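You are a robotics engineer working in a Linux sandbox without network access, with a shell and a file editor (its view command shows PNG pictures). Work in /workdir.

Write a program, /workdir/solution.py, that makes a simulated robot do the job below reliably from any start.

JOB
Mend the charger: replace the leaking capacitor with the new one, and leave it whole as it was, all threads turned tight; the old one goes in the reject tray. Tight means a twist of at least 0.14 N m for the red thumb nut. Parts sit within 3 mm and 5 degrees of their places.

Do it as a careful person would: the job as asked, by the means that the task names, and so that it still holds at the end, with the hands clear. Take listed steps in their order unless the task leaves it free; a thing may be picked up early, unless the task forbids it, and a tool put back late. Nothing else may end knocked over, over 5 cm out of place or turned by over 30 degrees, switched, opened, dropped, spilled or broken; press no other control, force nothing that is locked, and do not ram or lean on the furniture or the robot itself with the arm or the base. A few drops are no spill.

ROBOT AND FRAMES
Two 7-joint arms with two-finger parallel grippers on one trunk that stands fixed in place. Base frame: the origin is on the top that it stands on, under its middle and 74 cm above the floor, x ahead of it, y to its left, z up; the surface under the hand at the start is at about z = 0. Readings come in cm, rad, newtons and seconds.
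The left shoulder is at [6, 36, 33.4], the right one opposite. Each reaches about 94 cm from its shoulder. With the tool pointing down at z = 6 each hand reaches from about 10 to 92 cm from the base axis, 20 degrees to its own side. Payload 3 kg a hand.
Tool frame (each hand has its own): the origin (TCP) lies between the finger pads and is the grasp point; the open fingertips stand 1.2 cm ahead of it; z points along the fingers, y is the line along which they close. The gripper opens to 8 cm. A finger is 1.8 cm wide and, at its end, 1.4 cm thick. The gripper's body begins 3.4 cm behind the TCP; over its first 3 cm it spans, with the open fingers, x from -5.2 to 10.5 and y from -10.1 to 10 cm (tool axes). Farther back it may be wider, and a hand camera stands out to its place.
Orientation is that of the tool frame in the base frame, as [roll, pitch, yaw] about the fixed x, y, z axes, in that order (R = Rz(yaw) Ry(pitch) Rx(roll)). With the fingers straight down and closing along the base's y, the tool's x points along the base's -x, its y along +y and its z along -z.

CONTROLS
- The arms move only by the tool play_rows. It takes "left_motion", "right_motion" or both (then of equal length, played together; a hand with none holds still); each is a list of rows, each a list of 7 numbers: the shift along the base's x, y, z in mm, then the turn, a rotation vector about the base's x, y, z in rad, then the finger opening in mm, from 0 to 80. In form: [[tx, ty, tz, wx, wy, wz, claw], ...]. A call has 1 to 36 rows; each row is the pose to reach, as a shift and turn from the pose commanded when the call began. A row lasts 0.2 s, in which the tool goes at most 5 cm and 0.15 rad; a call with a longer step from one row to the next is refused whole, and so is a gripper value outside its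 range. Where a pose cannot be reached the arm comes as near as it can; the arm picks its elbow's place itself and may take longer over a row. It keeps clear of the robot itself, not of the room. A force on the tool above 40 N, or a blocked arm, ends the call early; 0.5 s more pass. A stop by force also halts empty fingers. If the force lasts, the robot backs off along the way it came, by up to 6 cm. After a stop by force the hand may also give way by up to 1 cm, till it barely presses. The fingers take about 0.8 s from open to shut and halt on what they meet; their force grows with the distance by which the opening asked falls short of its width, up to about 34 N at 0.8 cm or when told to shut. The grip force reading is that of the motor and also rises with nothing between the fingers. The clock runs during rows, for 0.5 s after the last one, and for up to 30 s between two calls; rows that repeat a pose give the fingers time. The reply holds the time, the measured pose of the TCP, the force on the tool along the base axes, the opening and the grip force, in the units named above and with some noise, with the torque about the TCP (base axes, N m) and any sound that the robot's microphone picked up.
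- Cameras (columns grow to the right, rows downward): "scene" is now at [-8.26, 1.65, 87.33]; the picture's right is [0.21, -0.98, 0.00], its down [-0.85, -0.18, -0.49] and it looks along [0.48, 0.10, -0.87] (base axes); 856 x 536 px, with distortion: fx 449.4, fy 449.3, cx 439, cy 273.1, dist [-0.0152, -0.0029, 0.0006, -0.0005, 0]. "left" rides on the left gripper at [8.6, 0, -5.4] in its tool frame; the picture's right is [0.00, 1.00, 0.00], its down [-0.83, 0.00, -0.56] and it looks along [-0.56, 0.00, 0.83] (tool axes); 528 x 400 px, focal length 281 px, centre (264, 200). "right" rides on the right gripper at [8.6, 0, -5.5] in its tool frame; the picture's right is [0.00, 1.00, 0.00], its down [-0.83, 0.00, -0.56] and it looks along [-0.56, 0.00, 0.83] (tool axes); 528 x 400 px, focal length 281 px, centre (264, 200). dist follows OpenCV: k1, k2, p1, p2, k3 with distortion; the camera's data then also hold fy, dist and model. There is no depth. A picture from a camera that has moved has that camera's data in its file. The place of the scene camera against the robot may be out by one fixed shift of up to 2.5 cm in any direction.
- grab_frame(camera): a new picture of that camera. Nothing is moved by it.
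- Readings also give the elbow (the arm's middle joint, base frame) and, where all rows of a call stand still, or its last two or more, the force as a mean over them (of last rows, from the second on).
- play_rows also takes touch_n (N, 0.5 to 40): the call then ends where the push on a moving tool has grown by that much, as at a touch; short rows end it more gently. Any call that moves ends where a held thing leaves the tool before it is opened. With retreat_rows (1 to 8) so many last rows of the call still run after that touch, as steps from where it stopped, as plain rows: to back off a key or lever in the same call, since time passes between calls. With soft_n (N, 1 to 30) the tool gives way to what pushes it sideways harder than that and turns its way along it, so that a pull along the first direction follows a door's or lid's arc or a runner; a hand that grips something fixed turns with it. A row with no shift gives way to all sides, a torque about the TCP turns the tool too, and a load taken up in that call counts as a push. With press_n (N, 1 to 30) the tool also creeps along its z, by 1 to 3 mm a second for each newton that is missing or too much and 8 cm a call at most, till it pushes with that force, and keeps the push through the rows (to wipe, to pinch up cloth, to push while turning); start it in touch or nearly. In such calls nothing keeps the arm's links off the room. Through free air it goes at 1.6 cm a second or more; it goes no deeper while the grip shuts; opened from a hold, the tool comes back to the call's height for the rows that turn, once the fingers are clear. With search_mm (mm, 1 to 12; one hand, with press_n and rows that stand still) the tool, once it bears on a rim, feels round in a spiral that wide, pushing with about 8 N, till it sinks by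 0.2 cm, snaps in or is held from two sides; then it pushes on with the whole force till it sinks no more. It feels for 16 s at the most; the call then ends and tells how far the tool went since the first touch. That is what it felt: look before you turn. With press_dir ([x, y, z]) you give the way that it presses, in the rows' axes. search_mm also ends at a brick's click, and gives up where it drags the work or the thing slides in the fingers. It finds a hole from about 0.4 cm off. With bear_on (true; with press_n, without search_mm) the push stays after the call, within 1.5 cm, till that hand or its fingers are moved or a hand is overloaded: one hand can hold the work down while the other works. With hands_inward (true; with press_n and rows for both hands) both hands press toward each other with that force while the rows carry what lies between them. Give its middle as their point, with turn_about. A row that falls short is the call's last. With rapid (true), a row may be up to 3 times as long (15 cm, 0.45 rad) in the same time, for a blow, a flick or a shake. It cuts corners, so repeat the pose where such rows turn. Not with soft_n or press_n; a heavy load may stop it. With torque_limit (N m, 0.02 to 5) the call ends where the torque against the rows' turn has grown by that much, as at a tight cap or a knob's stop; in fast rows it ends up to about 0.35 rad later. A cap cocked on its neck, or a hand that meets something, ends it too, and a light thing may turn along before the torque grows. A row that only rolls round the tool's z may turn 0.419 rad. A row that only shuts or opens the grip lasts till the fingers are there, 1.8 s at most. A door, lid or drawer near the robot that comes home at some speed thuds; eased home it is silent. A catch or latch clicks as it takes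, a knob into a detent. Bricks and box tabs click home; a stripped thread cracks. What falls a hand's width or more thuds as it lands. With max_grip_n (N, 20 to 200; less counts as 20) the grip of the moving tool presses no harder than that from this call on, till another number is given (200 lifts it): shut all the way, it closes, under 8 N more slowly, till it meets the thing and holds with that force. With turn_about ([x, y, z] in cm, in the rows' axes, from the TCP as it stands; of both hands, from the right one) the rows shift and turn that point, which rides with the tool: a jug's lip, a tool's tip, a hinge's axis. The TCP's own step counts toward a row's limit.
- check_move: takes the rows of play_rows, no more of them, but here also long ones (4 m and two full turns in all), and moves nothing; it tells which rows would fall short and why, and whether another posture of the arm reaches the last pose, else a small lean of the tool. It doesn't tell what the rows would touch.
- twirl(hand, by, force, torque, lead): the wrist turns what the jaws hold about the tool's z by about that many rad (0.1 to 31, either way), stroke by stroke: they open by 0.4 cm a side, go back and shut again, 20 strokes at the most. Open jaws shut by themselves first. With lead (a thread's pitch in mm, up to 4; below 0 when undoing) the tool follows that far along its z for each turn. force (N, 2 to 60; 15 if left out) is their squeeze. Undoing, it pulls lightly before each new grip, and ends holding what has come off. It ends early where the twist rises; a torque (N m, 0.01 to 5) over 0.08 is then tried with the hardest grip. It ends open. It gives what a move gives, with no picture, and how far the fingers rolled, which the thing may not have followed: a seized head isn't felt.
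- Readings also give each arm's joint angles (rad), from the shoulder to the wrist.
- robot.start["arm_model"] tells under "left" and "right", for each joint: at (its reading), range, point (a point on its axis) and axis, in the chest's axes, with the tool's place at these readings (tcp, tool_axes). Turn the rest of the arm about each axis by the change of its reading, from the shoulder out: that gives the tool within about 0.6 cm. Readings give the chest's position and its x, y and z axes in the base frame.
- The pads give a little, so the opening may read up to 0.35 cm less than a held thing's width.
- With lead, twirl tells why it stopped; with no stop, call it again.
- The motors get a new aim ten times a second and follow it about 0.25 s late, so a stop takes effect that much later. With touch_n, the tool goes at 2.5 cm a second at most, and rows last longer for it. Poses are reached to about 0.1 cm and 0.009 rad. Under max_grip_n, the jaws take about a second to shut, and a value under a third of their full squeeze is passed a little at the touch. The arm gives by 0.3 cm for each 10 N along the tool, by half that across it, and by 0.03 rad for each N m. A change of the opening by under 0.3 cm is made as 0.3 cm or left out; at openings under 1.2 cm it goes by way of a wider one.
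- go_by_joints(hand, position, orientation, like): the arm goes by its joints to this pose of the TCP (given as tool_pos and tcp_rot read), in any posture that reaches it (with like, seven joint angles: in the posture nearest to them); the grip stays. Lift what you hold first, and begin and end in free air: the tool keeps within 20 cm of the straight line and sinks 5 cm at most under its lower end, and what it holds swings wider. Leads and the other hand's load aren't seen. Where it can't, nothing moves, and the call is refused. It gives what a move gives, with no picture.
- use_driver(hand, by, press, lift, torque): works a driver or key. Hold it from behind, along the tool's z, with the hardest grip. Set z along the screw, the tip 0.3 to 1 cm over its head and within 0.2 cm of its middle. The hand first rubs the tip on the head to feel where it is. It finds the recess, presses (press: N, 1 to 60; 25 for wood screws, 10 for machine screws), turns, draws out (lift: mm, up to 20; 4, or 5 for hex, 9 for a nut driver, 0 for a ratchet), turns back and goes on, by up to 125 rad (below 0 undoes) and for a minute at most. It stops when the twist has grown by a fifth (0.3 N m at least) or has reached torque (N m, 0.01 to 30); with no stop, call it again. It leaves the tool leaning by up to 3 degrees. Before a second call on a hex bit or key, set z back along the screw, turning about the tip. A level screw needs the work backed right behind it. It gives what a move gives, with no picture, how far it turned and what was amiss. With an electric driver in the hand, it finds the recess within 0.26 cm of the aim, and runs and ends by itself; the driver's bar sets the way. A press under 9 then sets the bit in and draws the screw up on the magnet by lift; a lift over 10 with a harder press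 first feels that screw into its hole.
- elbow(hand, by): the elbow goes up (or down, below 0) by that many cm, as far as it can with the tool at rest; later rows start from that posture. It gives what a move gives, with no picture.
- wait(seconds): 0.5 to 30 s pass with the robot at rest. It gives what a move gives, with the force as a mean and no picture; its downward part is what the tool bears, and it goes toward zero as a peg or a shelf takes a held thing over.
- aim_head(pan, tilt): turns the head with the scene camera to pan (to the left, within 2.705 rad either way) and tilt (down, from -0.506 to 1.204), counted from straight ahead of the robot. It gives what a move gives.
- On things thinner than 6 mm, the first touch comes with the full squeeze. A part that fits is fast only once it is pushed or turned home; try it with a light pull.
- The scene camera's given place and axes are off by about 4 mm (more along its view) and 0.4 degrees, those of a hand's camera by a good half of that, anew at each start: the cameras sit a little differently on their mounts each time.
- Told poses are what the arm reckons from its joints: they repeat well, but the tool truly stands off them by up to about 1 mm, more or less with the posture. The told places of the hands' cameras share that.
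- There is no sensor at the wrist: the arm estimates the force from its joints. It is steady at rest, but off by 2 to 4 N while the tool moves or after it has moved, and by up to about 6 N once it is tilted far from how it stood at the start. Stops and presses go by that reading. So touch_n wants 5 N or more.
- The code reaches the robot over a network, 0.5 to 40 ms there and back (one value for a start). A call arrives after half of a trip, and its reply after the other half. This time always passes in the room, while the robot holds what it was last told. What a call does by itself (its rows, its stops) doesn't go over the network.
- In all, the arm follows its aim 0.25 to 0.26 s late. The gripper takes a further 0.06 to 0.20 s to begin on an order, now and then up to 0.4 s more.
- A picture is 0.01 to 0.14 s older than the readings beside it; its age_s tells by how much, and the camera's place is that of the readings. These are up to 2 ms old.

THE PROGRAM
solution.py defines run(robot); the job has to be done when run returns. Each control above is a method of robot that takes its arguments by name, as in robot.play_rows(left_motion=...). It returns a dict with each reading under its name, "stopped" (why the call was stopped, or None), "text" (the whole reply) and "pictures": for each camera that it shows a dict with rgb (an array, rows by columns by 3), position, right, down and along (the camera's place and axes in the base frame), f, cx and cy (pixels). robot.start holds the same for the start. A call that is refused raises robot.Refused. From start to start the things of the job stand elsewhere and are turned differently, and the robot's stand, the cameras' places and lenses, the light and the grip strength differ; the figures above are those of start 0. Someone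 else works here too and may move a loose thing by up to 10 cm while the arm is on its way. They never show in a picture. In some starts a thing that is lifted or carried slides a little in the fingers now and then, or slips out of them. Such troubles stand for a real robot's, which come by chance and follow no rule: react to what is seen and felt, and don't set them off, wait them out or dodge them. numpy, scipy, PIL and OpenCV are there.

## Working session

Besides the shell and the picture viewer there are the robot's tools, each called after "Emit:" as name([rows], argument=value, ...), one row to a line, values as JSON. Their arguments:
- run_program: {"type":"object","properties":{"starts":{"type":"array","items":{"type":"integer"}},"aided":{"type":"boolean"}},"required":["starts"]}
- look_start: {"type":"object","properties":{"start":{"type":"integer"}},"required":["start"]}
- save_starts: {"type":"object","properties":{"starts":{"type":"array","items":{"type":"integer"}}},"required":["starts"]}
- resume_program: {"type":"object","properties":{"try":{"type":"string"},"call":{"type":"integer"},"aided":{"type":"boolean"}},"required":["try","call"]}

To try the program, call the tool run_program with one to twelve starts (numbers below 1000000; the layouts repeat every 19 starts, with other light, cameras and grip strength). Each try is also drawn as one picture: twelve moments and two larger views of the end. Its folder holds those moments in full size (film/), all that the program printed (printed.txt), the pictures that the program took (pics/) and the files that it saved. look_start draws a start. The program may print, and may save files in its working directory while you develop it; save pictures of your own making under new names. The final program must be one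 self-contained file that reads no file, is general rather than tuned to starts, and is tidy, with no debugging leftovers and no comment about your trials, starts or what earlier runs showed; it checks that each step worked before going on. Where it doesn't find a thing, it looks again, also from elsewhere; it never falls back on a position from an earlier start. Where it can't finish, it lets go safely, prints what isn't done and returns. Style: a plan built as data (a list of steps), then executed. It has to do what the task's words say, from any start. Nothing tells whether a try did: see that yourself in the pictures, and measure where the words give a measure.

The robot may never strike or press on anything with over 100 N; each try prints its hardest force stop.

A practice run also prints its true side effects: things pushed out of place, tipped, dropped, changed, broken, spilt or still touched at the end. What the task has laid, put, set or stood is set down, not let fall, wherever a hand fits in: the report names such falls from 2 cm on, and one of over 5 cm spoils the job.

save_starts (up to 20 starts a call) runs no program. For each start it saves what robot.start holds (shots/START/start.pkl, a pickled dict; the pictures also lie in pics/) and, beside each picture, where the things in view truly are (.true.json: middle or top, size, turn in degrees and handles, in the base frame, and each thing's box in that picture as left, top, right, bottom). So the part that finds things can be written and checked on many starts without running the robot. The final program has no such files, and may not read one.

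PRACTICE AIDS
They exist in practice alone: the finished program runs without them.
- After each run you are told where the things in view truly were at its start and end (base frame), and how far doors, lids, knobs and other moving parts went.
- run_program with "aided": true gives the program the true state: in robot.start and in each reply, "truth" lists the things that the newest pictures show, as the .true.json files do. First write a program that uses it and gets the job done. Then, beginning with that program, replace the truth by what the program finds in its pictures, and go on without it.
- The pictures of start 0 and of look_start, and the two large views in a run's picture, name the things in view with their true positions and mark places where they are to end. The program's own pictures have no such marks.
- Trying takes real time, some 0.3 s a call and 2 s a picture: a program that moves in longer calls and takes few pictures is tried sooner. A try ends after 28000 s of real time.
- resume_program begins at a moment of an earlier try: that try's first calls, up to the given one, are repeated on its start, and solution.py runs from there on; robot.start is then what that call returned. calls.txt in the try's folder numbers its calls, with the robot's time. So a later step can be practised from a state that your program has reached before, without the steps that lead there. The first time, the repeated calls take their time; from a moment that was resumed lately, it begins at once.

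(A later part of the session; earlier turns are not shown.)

```bash
cd /workdir && wc -l src/*.py dev/*
```

```text
   101 src/a_head.py
   240 src/b_arm.py
   217 src/c_view.py
   214 src/d_parts.py
   185 src/e_find.py
    73 src/e_grasp.py
   553 src/f_work.py
    51 src/g_plan.py
    17 dev/bl.py
    16 dev/bl2.py
    12 dev/bl3.py
    14 dev/d1.py
     2 dev/d2.py
     4 dev/d5.py
    12 dev/d6.py
     1 dev/d7.py
    12 dev/d8.py
    16 dev/d9.py
     9 dev/ds.py
    22 dev/e1.py
    15 dev/e2.py
    23 dev/e3.py
    16 dev/e4.py
    23 dev/e5.py
     7 dev/ed.py
    18 dev/ev.py
    23 dev/ev2.py
    12 dev/ev3.py
    23 dev/ev4.py
     1 dev/full.py
   105 dev/hook.py
    21 dev/hue.py
    16 dev/hue2.py
    10 dev/jl.py
     3 dev/lg.sh
   114 dev/lib0.py
    15 dev/maps.py
    16 dev/mont.py
    11 dev/nuts.py
    25 dev/park.py
     4 dev/res.py
    13 dev/see.py
    21 dev/sg.py
    12 dev/slides.py
     1 dev/st.py
    12 dev/state.py
    10 dev/tr.py
    82 dev/vis.py
  2423 total
```

```bash
cd /workdir && cat src/a_head.py src/b_arm.py
```

```text
"""Mend the charger: swap the leaking capacitor for the new one and close it up again.

The right hand does the work. The left hand takes the new capacitor off the bench and passes
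it over end first, so that the right hand holds it upright. Everything is found with the hand
cameras, by fitting the outlines of the parts to the pictures.

Lengths are in cm and angles in rad. A pose is a 4 x 4 matrix in the base frame.
"""
import copy
import itertools
import math
from collections import namedtuple
from dataclasses import dataclass

import cv2
import numpy as np
from scipy.ndimage import map_coordinates
from scipy.optimize import least_squares
from scipy.spatial.transform import Rotation


class Trouble(Exception):
    """Something did not work; the step may be tried again."""


class Astray(Trouble):
    """A thing is out of sight or out of reach."""


# ---------------------------------------------------------------- poses

deg = math.radians
UPRIGHT = np.eye(4)
FLIP = np.diag([-1.0, 1.0, -1.0, 1.0])


def shift(x=0.0, y=0.0, z=0.0):
    pose = np.eye(4)
    pose[:3, 3] = x, y, z
    return pose


def turn(x=0.0, y=0.0, z=0.0):
    """The turn by a rotation vector."""
    pose = np.eye(4)
    pose[:3, :3] = Rotation.from_rotvec([x, y, z]).as_matrix()
    return pose


def nudge(step):
    """The pose of a shift (first three numbers) and a turn (last three)."""
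    return shift(*step[:3]) @ turn(*step[3:])


def inverse(pose):
    return np.linalg.inv(pose)


def place_of(pose):
    return pose[:3, 3].copy()


def turn_of(pose):
    return Rotation.from_matrix(pose[:3, :3]).as_rotvec()


def yaw_of(pose):
    return math.atan2(pose[1, 0], pose[0, 0])


def tilt_of(pose):
    return math.acos(np.clip(pose[2, 2], -1, 1))


def carry(pose, points):
    return np.asarray(points, float) @ pose[:3, :3].T + pose[:3, 3]


def level(x, y, z, yaw):
    return shift(x, y, z) @ turn(z=yaw)


def at_height(pose, z):
    return shift(z=z - pose[2, 3]) @ pose


def raised(pose, by):
    return shift(z=by) @ pose


def apart(a, b):
    """Distance and angle between two poses."""
    return np.linalg.norm(a[:3, 3] - b[:3, 3]), np.linalg.norm(turn_of(a @ inverse(b)))


def unit(vector):
    return vector / np.maximum(np.linalg.norm(vector, axis=-1, keepdims=True), 1e-9)


def wrap(angle, period=2 * math.pi):
    return (angle + period / 2) % period - period / 2


# ---------------------------------------------------------------- arms

TRAVEL = 18.0       # height of the tool at which whatever it carries clears the charger
RESTING = 29.0      # height of the tool at rest
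NEAREST = 28.5      # how near to its own shoulder a hand works well
ROLL = 2.15         # how far its last joint may stand from the middle
SQUEEZE = 0.9       # how far under a part's width the fingers are sent to hold it
PLAY = 1.5          # how much wider than a part they stand on the way to it


class Station:
    """The robot and its newest readings."""

    def __init__(self, robot):
        self.robot, self.readings = robot, robot.start

    def call(self, control, **arguments):
        try:
            reply = getattr(self.robot, control)(**arguments)
        except self.robot.Refused as refusal:
            raise Trouble(f"{control} was refused: {refusal}") from refusal
        self.readings = {**self.readings, **reply}
        return reply


class Arm:
    """One arm with its gripper and its camera."""

    def __init__(self, station, side, travel, front, way_out):
        model = station.readings["arm_model"][side]
        self.station, self.side = station, side
        self.travel = travel        # the height at which it crosses the bench
        self.front = front          # a bearing along which it has room to stretch
        self.way_out = way_out      # the bearings by which it swings to its place of rest
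        self.shoulder = np.add(model["point"][0], station.readings["chest position"])
        self.outward = math.copysign(1.0, self.shoulder[1])
        self.roll_middle = np.mean(model["range"][6])
        self.opening = min(8.0, self.gap)
        self.mount = np.zeros(6)    # how the camera truly sits against its told place
        self.white = None           # the mat's colour as this camera sees it
        self.load = None            # the part in the fingers

    def read(self, name):
        return np.array(self.station.readings[f"{self.side}_{name}"], float)

    @property
    def pose(self):
        pose = shift(*self.read("tool_pos"))
        pose[:3, :3] = Rotation.from_euler("xyz", self.read("tcp_rot")).as_matrix()
        return pose

    @property
    def gap(self):
        return float(self.read("finger_gap"))

    def look(self):
        picture = self.station.call("grab_frame", camera=self.side)["pictures"][self.side]
        if self.white is None:
            self.white = mat_colour(picture["rgb"])
        return View(picture, self)

    def reach_to(self, pose):
        """The level line from the shoulder to the wrist of a tool pose."""
        return (carry(pose, [0, 0, -21]) - self.shoulder)[:2]

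    def bearing(self, pose):
        return math.atan2(*self.reach_to(pose)[::-1])

    def roll_at(self, pose):
        """The last joint's angle from its middle, with the tool pointing down at this pose."""
        return wrap(self.bearing(pose) - yaw_of(pose @ FLIP) + self.outward * self.roll_middle)

    def rolled(self, pose, roll):
        """A downward pose, turned so that the last joint stands this far from its middle."""
        return pose @ turn(z=roll - self.roll_at(pose))

    def strain(self, pose):
        """How far a downward pose lies outside the range in which the arm moves freely."""
        own = np.linalg.norm(self.reach_to(pose))
        other = math.dist(pose[:2, 3], self.shoulder[:2] * [1, -1])
        return np.maximum([NEAREST - own, own - 68, 17 - other, 10 * (abs(self.roll_at(pose)) - ROLL)], 0).sum()

    def tucked(self, bearing, height):
        """The pose near the shoulder in which the arm points along a bearing."""
        return level(*self.shoulder[:2], height, bearing) @ shift(NEAREST + 7) @ FLIP

    def path(self, goals, stride):
        """Poses for rows through the goals, rolling the way that the wrist has room."""
        start, poses = self.pose, []
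        roll = -self.outward * (self.read("joint angles")[6] - self.roll_middle)
        for goal in goals:
            axis = np.cross(start[:3, 2], goal[:3, 2])
            lean = math.atan2(np.linalg.norm(axis), start[:3, 2] @ goal[:3, 2])
            leaning = unit(axis) * lean
            twist = yaw_of(inverse(turn(*leaning) @ start) @ goal)
            roll += self.bearing(goal) - self.bearing(start)
            twist = wrap(roll + twist) - roll
            roll += twist
            way = place_of(goal) - place_of(start)
            count = math.ceil(max(np.linalg.norm(way) / stride, (lean + abs(twist)) / 0.14, 1))
            for part in np.r_[np.arange(1, count + 1) / count, 1.0]:
                pose = turn(*(leaning * part)) @ start @ turn(z=twist * part)
                pose[:3, 3] = place_of(start) + way * part
                poses.append(pose)
            start = goal
        return poses

    def rows(self, origin, poses):
        """The rows that lead through the poses; their turns count on past half a circle."""
        rows, last = [], np.zeros(3)
        for pose in poses:
            turned = turn_of(pose @ inverse(origin))
            last = min((turned, turned - 2 * math.pi * unit(turned)), key=lambda way: np.linalg.norm(way - last))
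            rows.append([float(v) for v in (*10 * (place_of(pose) - place_of(origin)), *last, 10 * self.opening)])
        return rows

    def play(self, rows, **options):
        reply = self.station.call("play_rows", **{f"{self.side}_motion": rows}, **options)
        if self.has_lost_load():
            raise Trouble(f"the {self.load.name} slipped out of the fingers")
        return reply

    def stand(self, **options):
        """Play rows that stand still."""
        return self.play(self.rows(UPRIGHT, [UPRIGHT] * 2), **options)

    def has_lost_load(self):
        return self.load is not None and self.gap < self.opening + 0.35

    def move(self, *goals, stride=3.5, touch=None):
        """Go through the goals in straight lines. With touch, tell whether something was met."""
        origin, poses = self.pose, self.path(goals, stride)
        options = {"touch_n": touch} if touch else {}
        for first in range(0, len(poses), 36):
            batch = poses[first:first + 36]
            reply = self.play(self.rows(origin, batch), **options)
            if reply["stopped"] and touch:
                return True
            if reply["stopped"]:
                raise Trouble(f"the {self.side} hand was stopped: {reply['stopped']}")
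            distance, angle = apart(self.pose, batch[-1])
            if "out of reach" in reply["text"] and (distance > 0.5 or angle > 0.05):
                raise Trouble(f"the {self.side} hand cannot reach {place_of(batch[-1]).round()}")
            origin = batch[-1]
        return False

    def route(self, goal):
        """The way up, across and down to a goal, bending round the arm's own shoulder."""
        start, height = self.pose, max(self.travel, goal[2, 3])
        ends = [[at_height(pose, height)] if pose[2, 3] < height - 0.5 else [] for pose in (start, goal)]
        line = np.linspace(place_of(start), place_of(goal), 30)[:, :2] - self.shoulder[:2]
        x, y = line[np.linalg.norm(line, axis=1).argmin()]
        bends = []
        if math.hypot(x, y) < min(NEAREST, *np.linalg.norm(line[[0, -1]], axis=1)) - 1:
            first, last = self.bearing(start), self.bearing(goal)
            bearings = np.linspace(first, last, 2 + math.ceil(abs(last - first) / deg(45)))
            bends = [self.tucked(bearing, height) for bearing in bearings[1:-1]]
        return (*ends[0], *bends, *ends[1], goal)

    def fly(self, goal):
        """Go to a goal over the top of everything, with the elbow up."""
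        along, elbow = unit(self.reach_to(self.pose)), self.read("elbow") - self.shoulder
        if abs(along[0] * elbow[1] - along[1] * elbow[0]) > 8:
            self.station.call("elbow", hand=self.side, by=30)
        self.move(*self.route(goal))

    def go_by_joints(self, pose, bearing, bends):
        """Go to a pose in the arm's plain posture, with its shoulder, elbow and wrist bent about so."""
        shoulder, elbow, wrist = bends
        self.station.call("go_by_joints", hand=self.side, position=place_of(pose).tolist(),
                          orientation=Rotation.from_matrix(pose[:3, :3]).as_euler("xyz").tolist(),
                          like=[-self.outward * bearing, shoulder, 0, elbow, 0, wrist, 0])

    def swing(self, bearings):
        """Turn about the shoulder from bearing to bearing."""
        for bearing in bearings:
            self.go_by_joints(self.tucked(bearing, RESTING), bearing, (-0.6, 2.7, 1.0))

    def untwist(self):
        """Roll the upper arm back if it has rolled over; it has room for that while it stands upright."""
        if abs(self.read("joint angles")[2]) > 1.5:
            pose = level(*self.shoulder[:2], 37, self.front) @ shift(52) @ FLIP
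            self.fly(pose)
            self.go_by_joints(pose, self.front, (-0.15, 2.1, 1.15))

    def is_resting(self):
        return apart(self.pose, self.tucked(self.way_out[-1], RESTING))[0] < 2

    def retire(self):
        """Go to the place of rest, out of the other arm's way."""
        if not self.is_resting():
            self.untwist()
            self.fly(self.tucked(self.way_out[0], RESTING))
            self.swing(self.way_out)

    def wake(self):
        """Get ready to move over the bench."""
        if self.is_resting():
            self.swing(self.way_out[-2::-1])
        self.untwist()

    def settle(self, goal):
        """Go to a goal nearby and take up what the joints' friction leaves of the move."""
        for _ in range(3):
            self.move(goal, stride=1.5)
            distance, angle = apart(self.pose, goal)
            if distance < 0.07 and angle < 0.008:
                return

    def can_reach(self, goal):
        origin, poses = self.pose, self.path(self.route(goal), 3.5)
        picked = np.linspace(0, len(poses) - 1, min(len(poses), 24)).round().astype(int)
        rows = self.rows(origin, [poses[i] for i in picked])
        return "fall short" not in self.station.call("check_move", **{f"{self.side}_motion": rows})["text"]

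    def grip(self, opening):
        """Set the opening and tell the gap that results."""
        self.opening = opening
        self.stand()
        return self.gap

    def twirl(self, by, **options):
        reply = self.station.call("twirl", hand=self.side, by=by, **options)
        self.opening = self.gap - (SQUEEZE if "still held" in reply["text"] else 0.0)
        return reply

    def wring(self):
        """Turn on with the hardest grip, so far that the fingers slip; tell the twist that this took."""
        def twists(*steps):
            for step in steps:
                self.move(self.pose @ turn(z=step))
                yield self.read("torque")[2]

        opening, idle = self.opening, np.mean([*twists(*[-0.12] * 6, 0.04, 0.04)])
        self.grip(0.0)
        loaded = np.convolve([*twists(*[0.08] * 16)], np.ones(3) / 3, "valid").max()
        self.grip(opening)
        return loaded - idle
```

```bash
cd /workdir && cat src/c_view.py src/d_parts.py
```

```text
# ---------------------------------------------------------------- pictures

# Hue (degrees), saturation and lightness of each material, in log colour ratios against the mat.
COLOURS = {
    "mat": ((-165, -118), (0.14, 0.40), (-1.5, 1.0)),
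    "green": ((-165, -115), (0.45, 9.0), (-2.0, 1.0)),
    "red": ((-18, 20), (0.40, 9.0), (-2.5, 1.5)),
    "orange": ((-50, -16), (0.45, 9.0), (-1.8, 1.5)),
    "brown": ((-90, -28), (0.22, 9.0), (-2.5, 0.3)),
    "beige": ((-115, -30), (0.05, 0.35), (-1.8, 1.5)),
    "steel blue": ((130, 175), (0.15, 0.65), (-2.0, 1.0)),
    "blue": ((95, 148), (0.28, 9.0), (-2.4, 1.0)),
    "grey": ((-180, 180), (0.0, 0.10), (-0.9, 1.0)),
    "white": ((-180, 180), (0.0, 0.22), (0.05, 3.0)),
}
CONTRASTS = {"darker": -1, "lighter": 1}
MAT_TINT = np.array([-0.19, -0.15])


def tints(rgb):
    """Log red and log blue over green, and log brightness."""
    smooth = cv2.GaussianBlur(rgb.astype(np.float32), (0, 0), 1.0) + 4
    return np.log(np.dstack([smooth[..., 0] / smooth[..., 1], smooth[..., 2] / smooth[..., 1],
                             smooth.mean(axis=2)]))


def mat_colour(rgb):
    """The commonest greenish colour in a picture, which serves as the white balance."""
    values = tints(rgb).reshape(-1, 3)
    values = values[(values[:, 0] + values[:, 1] < -0.18) & (values[:, 2] > 3.2)]
    centre = np.median(values, axis=0)
    for radius in (0.15, 0.08, 0.05):
        centre = np.median(values[np.linalg.norm(values[:, :2] - centre[:2], axis=1) < radius], axis=0)
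    return centre


def hull_of(pixels):
    return cv2.convexHull(pixels.astype(np.float32), returnPoints=False)[:, 0]


class View:
    """A picture of a hand camera, with the pose that it was taken from."""

    def __init__(self, picture, arm):
        self.arm, self.tool, self.gap = arm, arm.pose, arm.gap
        self.rgb = picture["rgb"]
        self.smooth = cv2.GaussianBlur(self.rgb.astype(np.float32), (0, 0), 0.7)
        self.focal, self.centre = picture["f"], np.array([picture["cx"], picture["cy"]]) - 0.5
        self.told = shift(*picture["position"])
        axes = np.array([picture[name] for name in ("right", "down", "along")]).T
        self.told[:3, :3] = Rotation.from_matrix(axes).as_matrix()
        self.masks = {}
        self.hidden = self.cover([carry(self.tool, finger) for finger in fingers(self.gap)])

    def ignoring(self, solids, margin=7):
        """This view without the pixels that some solids cover."""
        view = copy.copy(self)
        grown = cv2.dilate(self.cover(solids).view(np.uint8), np.ones((2 * margin + 1,) * 2, np.uint8))
        view.hidden = self.hidden | (grown > 0)
        return view

    @property
    def camera(self):
        return self.told @ nudge(self.arm.mount)

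    def project(self, points, camera=None):
        """Pixels of points in the base frame; those behind the camera land far outside."""
        local = carry(inverse(self.camera if camera is None else camera), points)
        return self.centre + self.focal * local[..., :2] / np.maximum(local[..., 2:], 0.01)

    def at_level(self, pixel, z):
        """The point at height z that a pixel shows."""
        camera = self.camera
        ray = camera[:3, :3] @ np.r_[(pixel - self.centre) / self.focal, 1.0]
        return place_of(camera) + ray * (z - camera[2, 3]) / min(ray[2], -1e-3)

    def cover(self, solids):
        """The mask of the pixels that these convex solids cover."""
        mask = np.zeros(self.rgb.shape[:2], np.uint8)
        for corners in solids:
            pixels = np.clip(self.project(corners), -5000, 5000)
            cv2.fillConvexPoly(mask, (8 * pixels[hull_of(pixels)]).round().astype(np.int32), 1, shift=3)
        return mask > 0

    def mask(self, colour):
        """The pixels of a material."""
        if not self.masks:
            tint = tints(self.rgb) - self.arm.white
            red, blue = tint[..., 0] + MAT_TINT[0], tint[..., 1] + MAT_TINT[1]
            values = np.degrees(np.arctan2(blue, red)), np.hypot(red, blue), tint[..., 2]
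            for name, ranges in COLOURS.items():
                self.masks[name] = np.all([(low <= value) & (value <= high)
                                           for value, (low, high) in zip(values, ranges)], axis=0)
        return self.masks[colour]

    def read(self, mask, pixels, beyond=False):
        """A mask's values at the pixels."""
        return map_coordinates(mask.view(np.uint8), [pixels[..., 1], pixels[..., 0]], order=0,
                               cval=beyond) > 0

    def bare_mat(self):
        """The pixels that lie well within a wide stretch of mat."""
        mask = cv2.erode((self.mask("mat") & ~self.hidden).view(np.uint8), np.ones((5, 5), np.uint8))
        _, labels, stats, _ = cv2.connectedComponentsWithStats(mask)
        return (mask > 0) & (stats[labels, cv2.CC_STAT_AREA] > 2500)

    def edges(self, pixels, normals, inside, outside, reach):
        """How far along each normal the one material gives way to the other; NaN where it does not."""
        steps = np.arange(-reach - 3, reach + 3.1, 0.5)
        line = pixels[:, None] + steps[None, :, None] * normals[:, None]
        colour = cv2.remap(self.smooth, line.astype(np.float32), None, cv2.INTER_CUBIC)
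        slope = np.linalg.norm(np.gradient(colour, 0.5, axis=1), axis=2)
        if inside == "any":
            fits = slope[:, 6:-6] > 2
        elif inside in CONTRASTS:
            fits = CONTRASTS[inside] * (colour[:, 3:-9, 0] - colour[:, 9:-3, 0]) > 8
        else:
            within = self.read(self.mask(inside), line)
            beyond = self.read(self.mask(outside), line) if outside else ~within
            fits = (within[:, :-12] | within[:, 2:-10]) & (beyond[:, 12:] | beyond[:, 10:-2])
        fits &= ~self.read(self.hidden, line[:, 8:-4], beyond=True)
        before, peak, after = slope[:, 5:-7], slope[:, 6:-6], slope[:, 7:-5]
        merit = peak * fits * (peak >= before) * (peak > after) / (1 + (steps[6:-6] / reach) ** 2)
        best = np.arange(len(pixels)), merit.argmax(axis=1)
        bend = np.minimum(before[best] + after[best] - 2 * peak[best], -1e-6)
        offset = steps[6:-6][best[1]] + 0.25 * (before[best] - after[best]) / bend
        return np.where(merit[best] > 1.0, offset, np.nan)


# ---------------------------------------------------------------- fitting outlines

Patch = namedtuple("Patch", "corners colour around", defaults=(None, None))


def outline(view, patches, pose):
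    """For each patch, points on its visible outline (part frame), their pixels and outward normals.

    Patches are convex and listed from the bottom up. A flat one shows only from above, or from
    below if it lies under the part's foot.
    """
    eye = carry(inverse(pose), place_of(view.camera))
    shown = [patch for patch in patches if np.ptp(patch.corners[:, 2]) > 0 or eye[2] / patch.corners[0, 2] > 1]
    if eye[2] < 0:
        shown.reverse()
    rims = []
    for patch in shown:
        pixels = np.clip(view.project(carry(pose, patch.corners)), -5000, 5000)
        order = hull_of(pixels)
        rims.append((patch.corners[np.r_[order, order[0]]], pixels[np.r_[order, order[0]]]))
    for index, (patch, (corners, rim)) in enumerate(zip(shown, rims)):
        sides = np.diff(rim, axis=0)
        run = np.r_[0, np.cumsum(np.linalg.norm(sides, axis=1))]
        along = np.interp(np.arange(1.0, run[-1], 3.0), run, np.arange(len(run)))
        side, part = along.astype(int), (along % 1)[:, None]
        points = corners[side] * (1 - part) + corners[side + 1] * part
        pixels = view.project(carry(pose, points))
        normals = unit(sides[side] @ [[0, -1], [1, 0]])
        keep = ~view.read(view.hidden, pixels + normals, beyond=True)
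        for other, (_, cover) in enumerate(rims):
            if other > index or (other < index and shown[other].colour == patch.colour):
                edge = np.diff(cover, axis=0) @ [[0, -1], [1, 0]]
                probe = pixels + 2 * normals
                keep &= (probe @ edge.T > (cover[:-1] * edge).sum(axis=1)).any(axis=1)
        if patch.colour and keep.any():
            yield patch, points[keep], pixels[keep], normals[keep]


Fit = namedtuple("Fit", "pose support merit mount", defaults=(0.0, 0.0, None))


def fit(patches, pose, views, slack, frame=None, mount_slack=(0,) * 6, reaches=(10, 5, 3, 2)):
    """Move a part so that its outlines meet the edges in the views.

    slack holds how far it may plausibly shift and turn along the axes of the frame (its own, if
    none is given), mount_slack the same for the camera on its mount. The support is the share of
    the outline that was found in place; the merit also grows with that outline's length.
    """
    frame = pose if frame is None else frame
    scale = np.r_[slack, mount_slack].astype(float)
    free = scale > 0
    arm = views[0].arm
    mount = arm.mount

    def unpack(values):
        step = np.zeros(12)
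        step[free] = values * scale[free]
        return frame @ nudge(step[:6]) @ inverse(frame) @ pose, mount + step[6:]

    def misses(values, matches):
        moved, sitting = unpack(values)
        return np.concatenate([
            ((view.project(carry(moved, points), view.told @ nudge(sitting)) - edge) * normals).sum(axis=1)
            for view, points, edge, normals in matches])

    values, support = np.zeros(free.sum()), 0.0
    for reach in reaches:
        moved, arm.mount = unpack(values)
        matches, total = [], 0
        for view in views:
            for patch, points, pixels, normals in outline(view, patches, moved):
                offsets = view.edges(pixels, normals, patch.colour, patch.around, reach)
                good = np.isfinite(offsets)
                total += len(points)
                matches.append((view, points[good], (pixels + offsets[:, None] * normals)[good], normals[good]))
        arm.mount = mount
        if sum(len(match[1]) for match in matches) < 8:
            return Fit(pose)

        def cost(values):
            miss = misses(values, matches)
            return np.r_[miss / np.sqrt(1 + (4 * miss / reach) ** 2) / 1.5, values]
        values = least_squares(cost, values, max_nfev=12, xtol=1e-4).x
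        support = (np.abs(misses(values, matches)) < 1.2).sum() / total
    moved, sitting = unpack(values)
    return Fit(moved, support, (support - 0.25) * total, sitting)


# ---------------------------------------------------------------- the parts

def box(x, y, z):
    """The corners of a box with these ranges; a single number is a half width."""
    ranges = [(-span, span) if np.isscalar(span) else span for span in (x, y, z)]
    return np.unique(np.array(list(itertools.product(*ranges)), float), axis=0)


def drum(radius, *heights, x=0.0):
    """The corners of an upright cylinder, or with one height of a disc."""
    angles = np.linspace(0, 2 * math.pi, 40, endpoint=False)
    return np.array([(x + radius * math.cos(a), radius * math.sin(a), z) for z in heights for a in angles])


def fingers(gap):
    """The solids of both fingers in the tool frame."""
    half = gap / 2
    tip = box(1.0, (half + 0.3, half + 1.7), (-1.6, 1.3))
    link = np.vstack([box(1.1, (half + 0.6, half + 2.0), (-0.5, -0.5)),
                      box(1.8, (half + 2.0, half + 6.5), (-4.5, -4.5))])
    return [solid * [1, side, 1] for solid in (tip, link) for side in (-1, 1)]


def lattice(xs, ys, z):
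    return [(x, y, z) for x in xs for y in ys]


# Points on the hand in the tool frame: the undersides of its body, motor and camera, and its wrist.
HAND_BODY = np.array(
    lattice((-2.1, -1.0, 0, 1.0, 2.1), np.linspace(-10.2, 10.2, 19), -3.2)
    + lattice((-5.3, -4.3, -3.3), (-1.7, -0.8, 0, 0.8, 1.7), -4.3)
    + lattice(np.linspace(7.4, 11.4, 5), (-1.5, -0.7, 0, 0.7, 1.5), -4.7)
    + lattice((-2.1, 2.1), np.linspace(-9, 9, 7), -9.0)
    + list(drum(4.5, -14.0, -21.0)[::4]))


def hand_points(opening):
    """Points on the whole hand, with the fingers."""
    return np.vstack([HAND_BODY] + [
        lattice((-0.9, 0, 0.9), (-opening / 2 - out, opening / 2 + out), z)
        for out, z in ((0.0, 1.2), (0.7, 1.2), (1.4, 1.2), (2.6, -1.0), (3.9, -2.2))])


# A part's frame has its origin in the middle of its foot, z up and x along its length. The
# charger's lies on the bench under the socket, with x along the line of the studs.
STUD, STUD_TOP, SOCKET_TOP = 5.8, 11.3, 2.45


# A place where the fingers can take a part, their gap on it, and whether they close along its length.
Pinch = namedtuple("Pinch", "spot width lengthwise", defaults=(False,))


@dataclass(eq=False)
class Kind:
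    """The shape of a part and how it is handled."""

    patches: list
    mark: tuple             # the colour by which it is spotted, and the patch that has it
    period: float           # the turn about z after which it looks the same; 0 if any will do
    rests: list             # the poses in which it can lie on the bench, the one for parking it first
    pinches: tuple = ()     # the first is the one for taking it off and fitting it
    is_round: bool = False  # whether it is a cylinder, with its length along z

    @property
    def grip(self):
        return self.pinches[0].spot[2]

    @property
    def width(self):
        return self.pinches[0].width


def on_its_side(radius, length):
    return shift(z=radius) @ turn(y=deg(90)) @ shift(z=-length / 2)


def round_pinches(width, heights, foot, top):
    """The pinches of a cylinder: across it at these heights, and from end to end."""
    return *(Pinch((0, 0, z), width) for z in heights), Pinch((0, 0, (foot + top) / 2), top - foot, True)


NUT = Kind(
    [Patch(drum(0.26, -0.02), "darker"), Patch(drum(0.7, -0.01), "any"), Patch(drum(0.71, 0, 0.45), "red"),
     Patch(drum(1.08, 0.45, 1.36), "red"), Patch(drum(0.26, 1.37), "darker")],
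    ("red", 3), 0, [UPRIGHT, on_its_side(1.0, 1.36), shift(z=0.6) @ turn(y=deg(57)), shift(z=1.36) @ FLIP],
    round_pinches(2.1, (1.45, 0.9), 0, 1.36), is_round=True)
GUARD = Kind(
    [Patch(box(7.4, sides, (0, 1.6)), "steel blue") for sides in ((-2.74, -2.54), (2.54, 2.74))]
    + [Patch(box(7.4, 2.74, (1.45, 1.6)), "steel blue")],
    ("steel blue", 2), math.pi, [UPRIGHT], tuple(Pinch((x, 0, 1.65), 5.45) for x in (0, -2.5, 2.5, -5, 5)))
SLEEVE = Kind(
    [Patch(drum(0.75, 0, 3.2), "beige"), Patch(drum(0.285, 3.21), "darker")],
    ("beige", 0), 0, [UPRIGHT, on_its_side(0.75, 3.2)],
    round_pinches(1.43, (2.2, 3.3, 0.5), 0, 3.2), is_round=True)
BOARD = Kind(
    [Patch(box(7.19, 2.39, (0, 0.16)), "green")]
    + [Patch(drum(0.9, 0.17, x=x), "beige", "green") for x in (-STUD, STUD)]
    + [Patch(box((-3.79, -2.97), 1.32, (0.16, 1.16)), "red"), Patch(box(2.04, 1.49, (0.16, 2.41)), "darker")],
    ("green", 0), 2 * math.pi, [UPRIGHT], (Pinch((0, 0, 1.8), 2.95), Pinch((0, 0, 2.8), 4.08, True)))
BLADES = [Patch(box(0.4, (y - 0.06, y + 0.06), (-0.7, 0)), "lighter") for y in (-0.6, 0.6)]
BLADE_TIPS = [Patch(box(0.44, (y - 0.07, y + 0.07), (-0.7, -0.69)), "lighter") for y in (-0.6, 0.6)]
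BLADE_END = BLADE_TIPS + [Patch(drum(1.45, 0.5, 3.95)), Patch(drum(1.43, 0, 0.1), "any")]
BARREL = [Patch(drum(1.445, 0, 3.92), "any")]
CAPACITOR_RESTS = [on_its_side(1.5, 4.0), UPRIGHT, shift(z=3.95) @ FLIP]
CAPACITOR_PINCHES = round_pinches(2.87, (3.6, 2.0, 0.7), -0.7, 3.92)
NEW_CAPACITOR = Kind(
    BLADES + [Patch(drum(1.46, 0, 3.92), "blue")],
    ("blue", 2), math.pi, CAPACITOR_RESTS, CAPACITOR_PINCHES, is_round=True)
OLD_CAPACITOR = Kind(
    [Patch(drum(1.45, 0, 3.95), "brown")],
    ("brown", 0), 0, CAPACITOR_RESTS, CAPACITOR_PINCHES, is_round=True)
TRAY = Kind([Patch(box(5.5, 4.5, (0, 2.8)), "orange", "mat")], ("orange", 0), math.pi, [UPRIGHT])
CHARGER = Kind(
    [Patch(box(8.45, (-10.14, 3.72), (0, 1.48)), "grey", "mat"),
     Patch(box(1.5, 1.5, (SOCKET_TOP, SOCKET_TOP)), "lighter"),
     Patch(box((-7.6, -5.4), (-9.2, -5.8), (1.5, 3.2))),
     Patch(box(2.4, (-9.9, -5.1), (2.5, 6.0))),
     Patch(box(3.9, (-8.7, -6.3), (1.5, 7.17))),
     Patch(box(2.47, (-8.31, -6.64), (7.18, 7.18)), "lighter")]
    + [Patch(drum(0.45, 1.5, 6.7, x=x)) for x in (-STUD, STUD)]
    + [Patch(drum(0.25, 6.7, STUD_TOP, x=x)) for x in (-STUD, STUD)],
    ("white", 5), 2 * math.pi, [UPRIGHT])

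# What the charger is made of, from the bottom up, and where each part sits on it.
STACK = {
    "old capacitor": (OLD_CAPACITOR, shift(z=SOCKET_TOP)),
    "new capacitor": (NEW_CAPACITOR, shift(z=SOCKET_TOP)),
    "board": (BOARD, shift(z=6.7)),
    "first sleeve": (SLEEVE, shift(-STUD, 0, 6.86)),
    "second sleeve": (SLEEVE, shift(STUD, 0, 6.86)),
    "guard": (GUARD, shift(z=8.6)),
    "first nut": (NUT, shift(-STUD, 0, 10.23)),
    "second nut": (NUT, shift(STUD, 0, 10.23)),
}


def solids_of(kind, pose):
    return [carry(pose, patch.corners) for patch in kind.patches]


def middle_of(kind, pose):
    corners = np.vstack(solids_of(kind, pose))
    return (corners.min(axis=0) + corners.max(axis=0)) / 2


def lowest(kind, pose):
    return np.vstack(solids_of(kind, pose))[:, 2].min()


def length_of(kind):
    """The height of a part's top above its foot."""
    return max(patch.corners[:, 2].max() for patch in kind.patches)


def radius_of(kind):
    """How far a part that stands upright reaches out from its middle."""
    corners = np.vstack(solids_of(kind, UPRIGHT)) - middle_of(kind, UPRIGHT)
    return np.linalg.norm(corners[:, :2], axis=1).max()


def is_lying(pose):
    return abs(pose[2, 2]) < 0.7


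def heading_of(kind, pose):
    """The direction on the bench in which a part's length lies, or its x if it stands on end."""
    x, y, _ = pose[:3, 2 if kind.is_round and abs(pose[2, 2]) < 0.97 else 0]
    return math.atan2(y, x)


class Part:
    """A thing of the job and what is known of where it is.

    It rides on a carrier (the charger or an arm) or else lies on the bench. offset is its pose on
    the carrier or on the bench, and None while that is not known.
    """

    def __init__(self, name, kind, seat=None):
        self.name, self.kind, self.seat = name, kind, seat
        self.carrier, self.offset = None, None
        self.parking = None     # the pose on the bench that is kept free for it
        self.last_seen = None   # its pose when it was last lost from sight or from the fingers
        self.missed = []        # the tool poses that have failed to take it where it lies

    @property
    def pose(self):
        return self.offset if self.carrier is None else self.carrier.pose @ self.offset

    @property
    def solids(self):
        return solids_of(self.kind, self.pose)

    @property
    def middle(self):
        return middle_of(self.kind, self.pose)

    @property
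    def is_loose(self):
        """Whether it lies by itself at a known place."""
        return self.carrier is None and self.offset is not None

    def lose(self):
        self.last_seen, self.carrier, self.offset = self.pose, None, None

    def is_found_at(self, pose):
        """Note a new pose; a guard, which looks the same from both ends, is taken to have turned little."""
        turned = self.last_seen is not None and abs(wrap(yaw_of(pose) - yaw_of(self.last_seen))) > math.pi / 2
        self.offset = pose @ turn(z=math.pi) if turned and self.kind is GUARD else pose

    def rides_on(self, carrier, pose):
        self.carrier = carrier
        self.offset = pose if carrier is None else inverse(carrier.pose) @ pose
```

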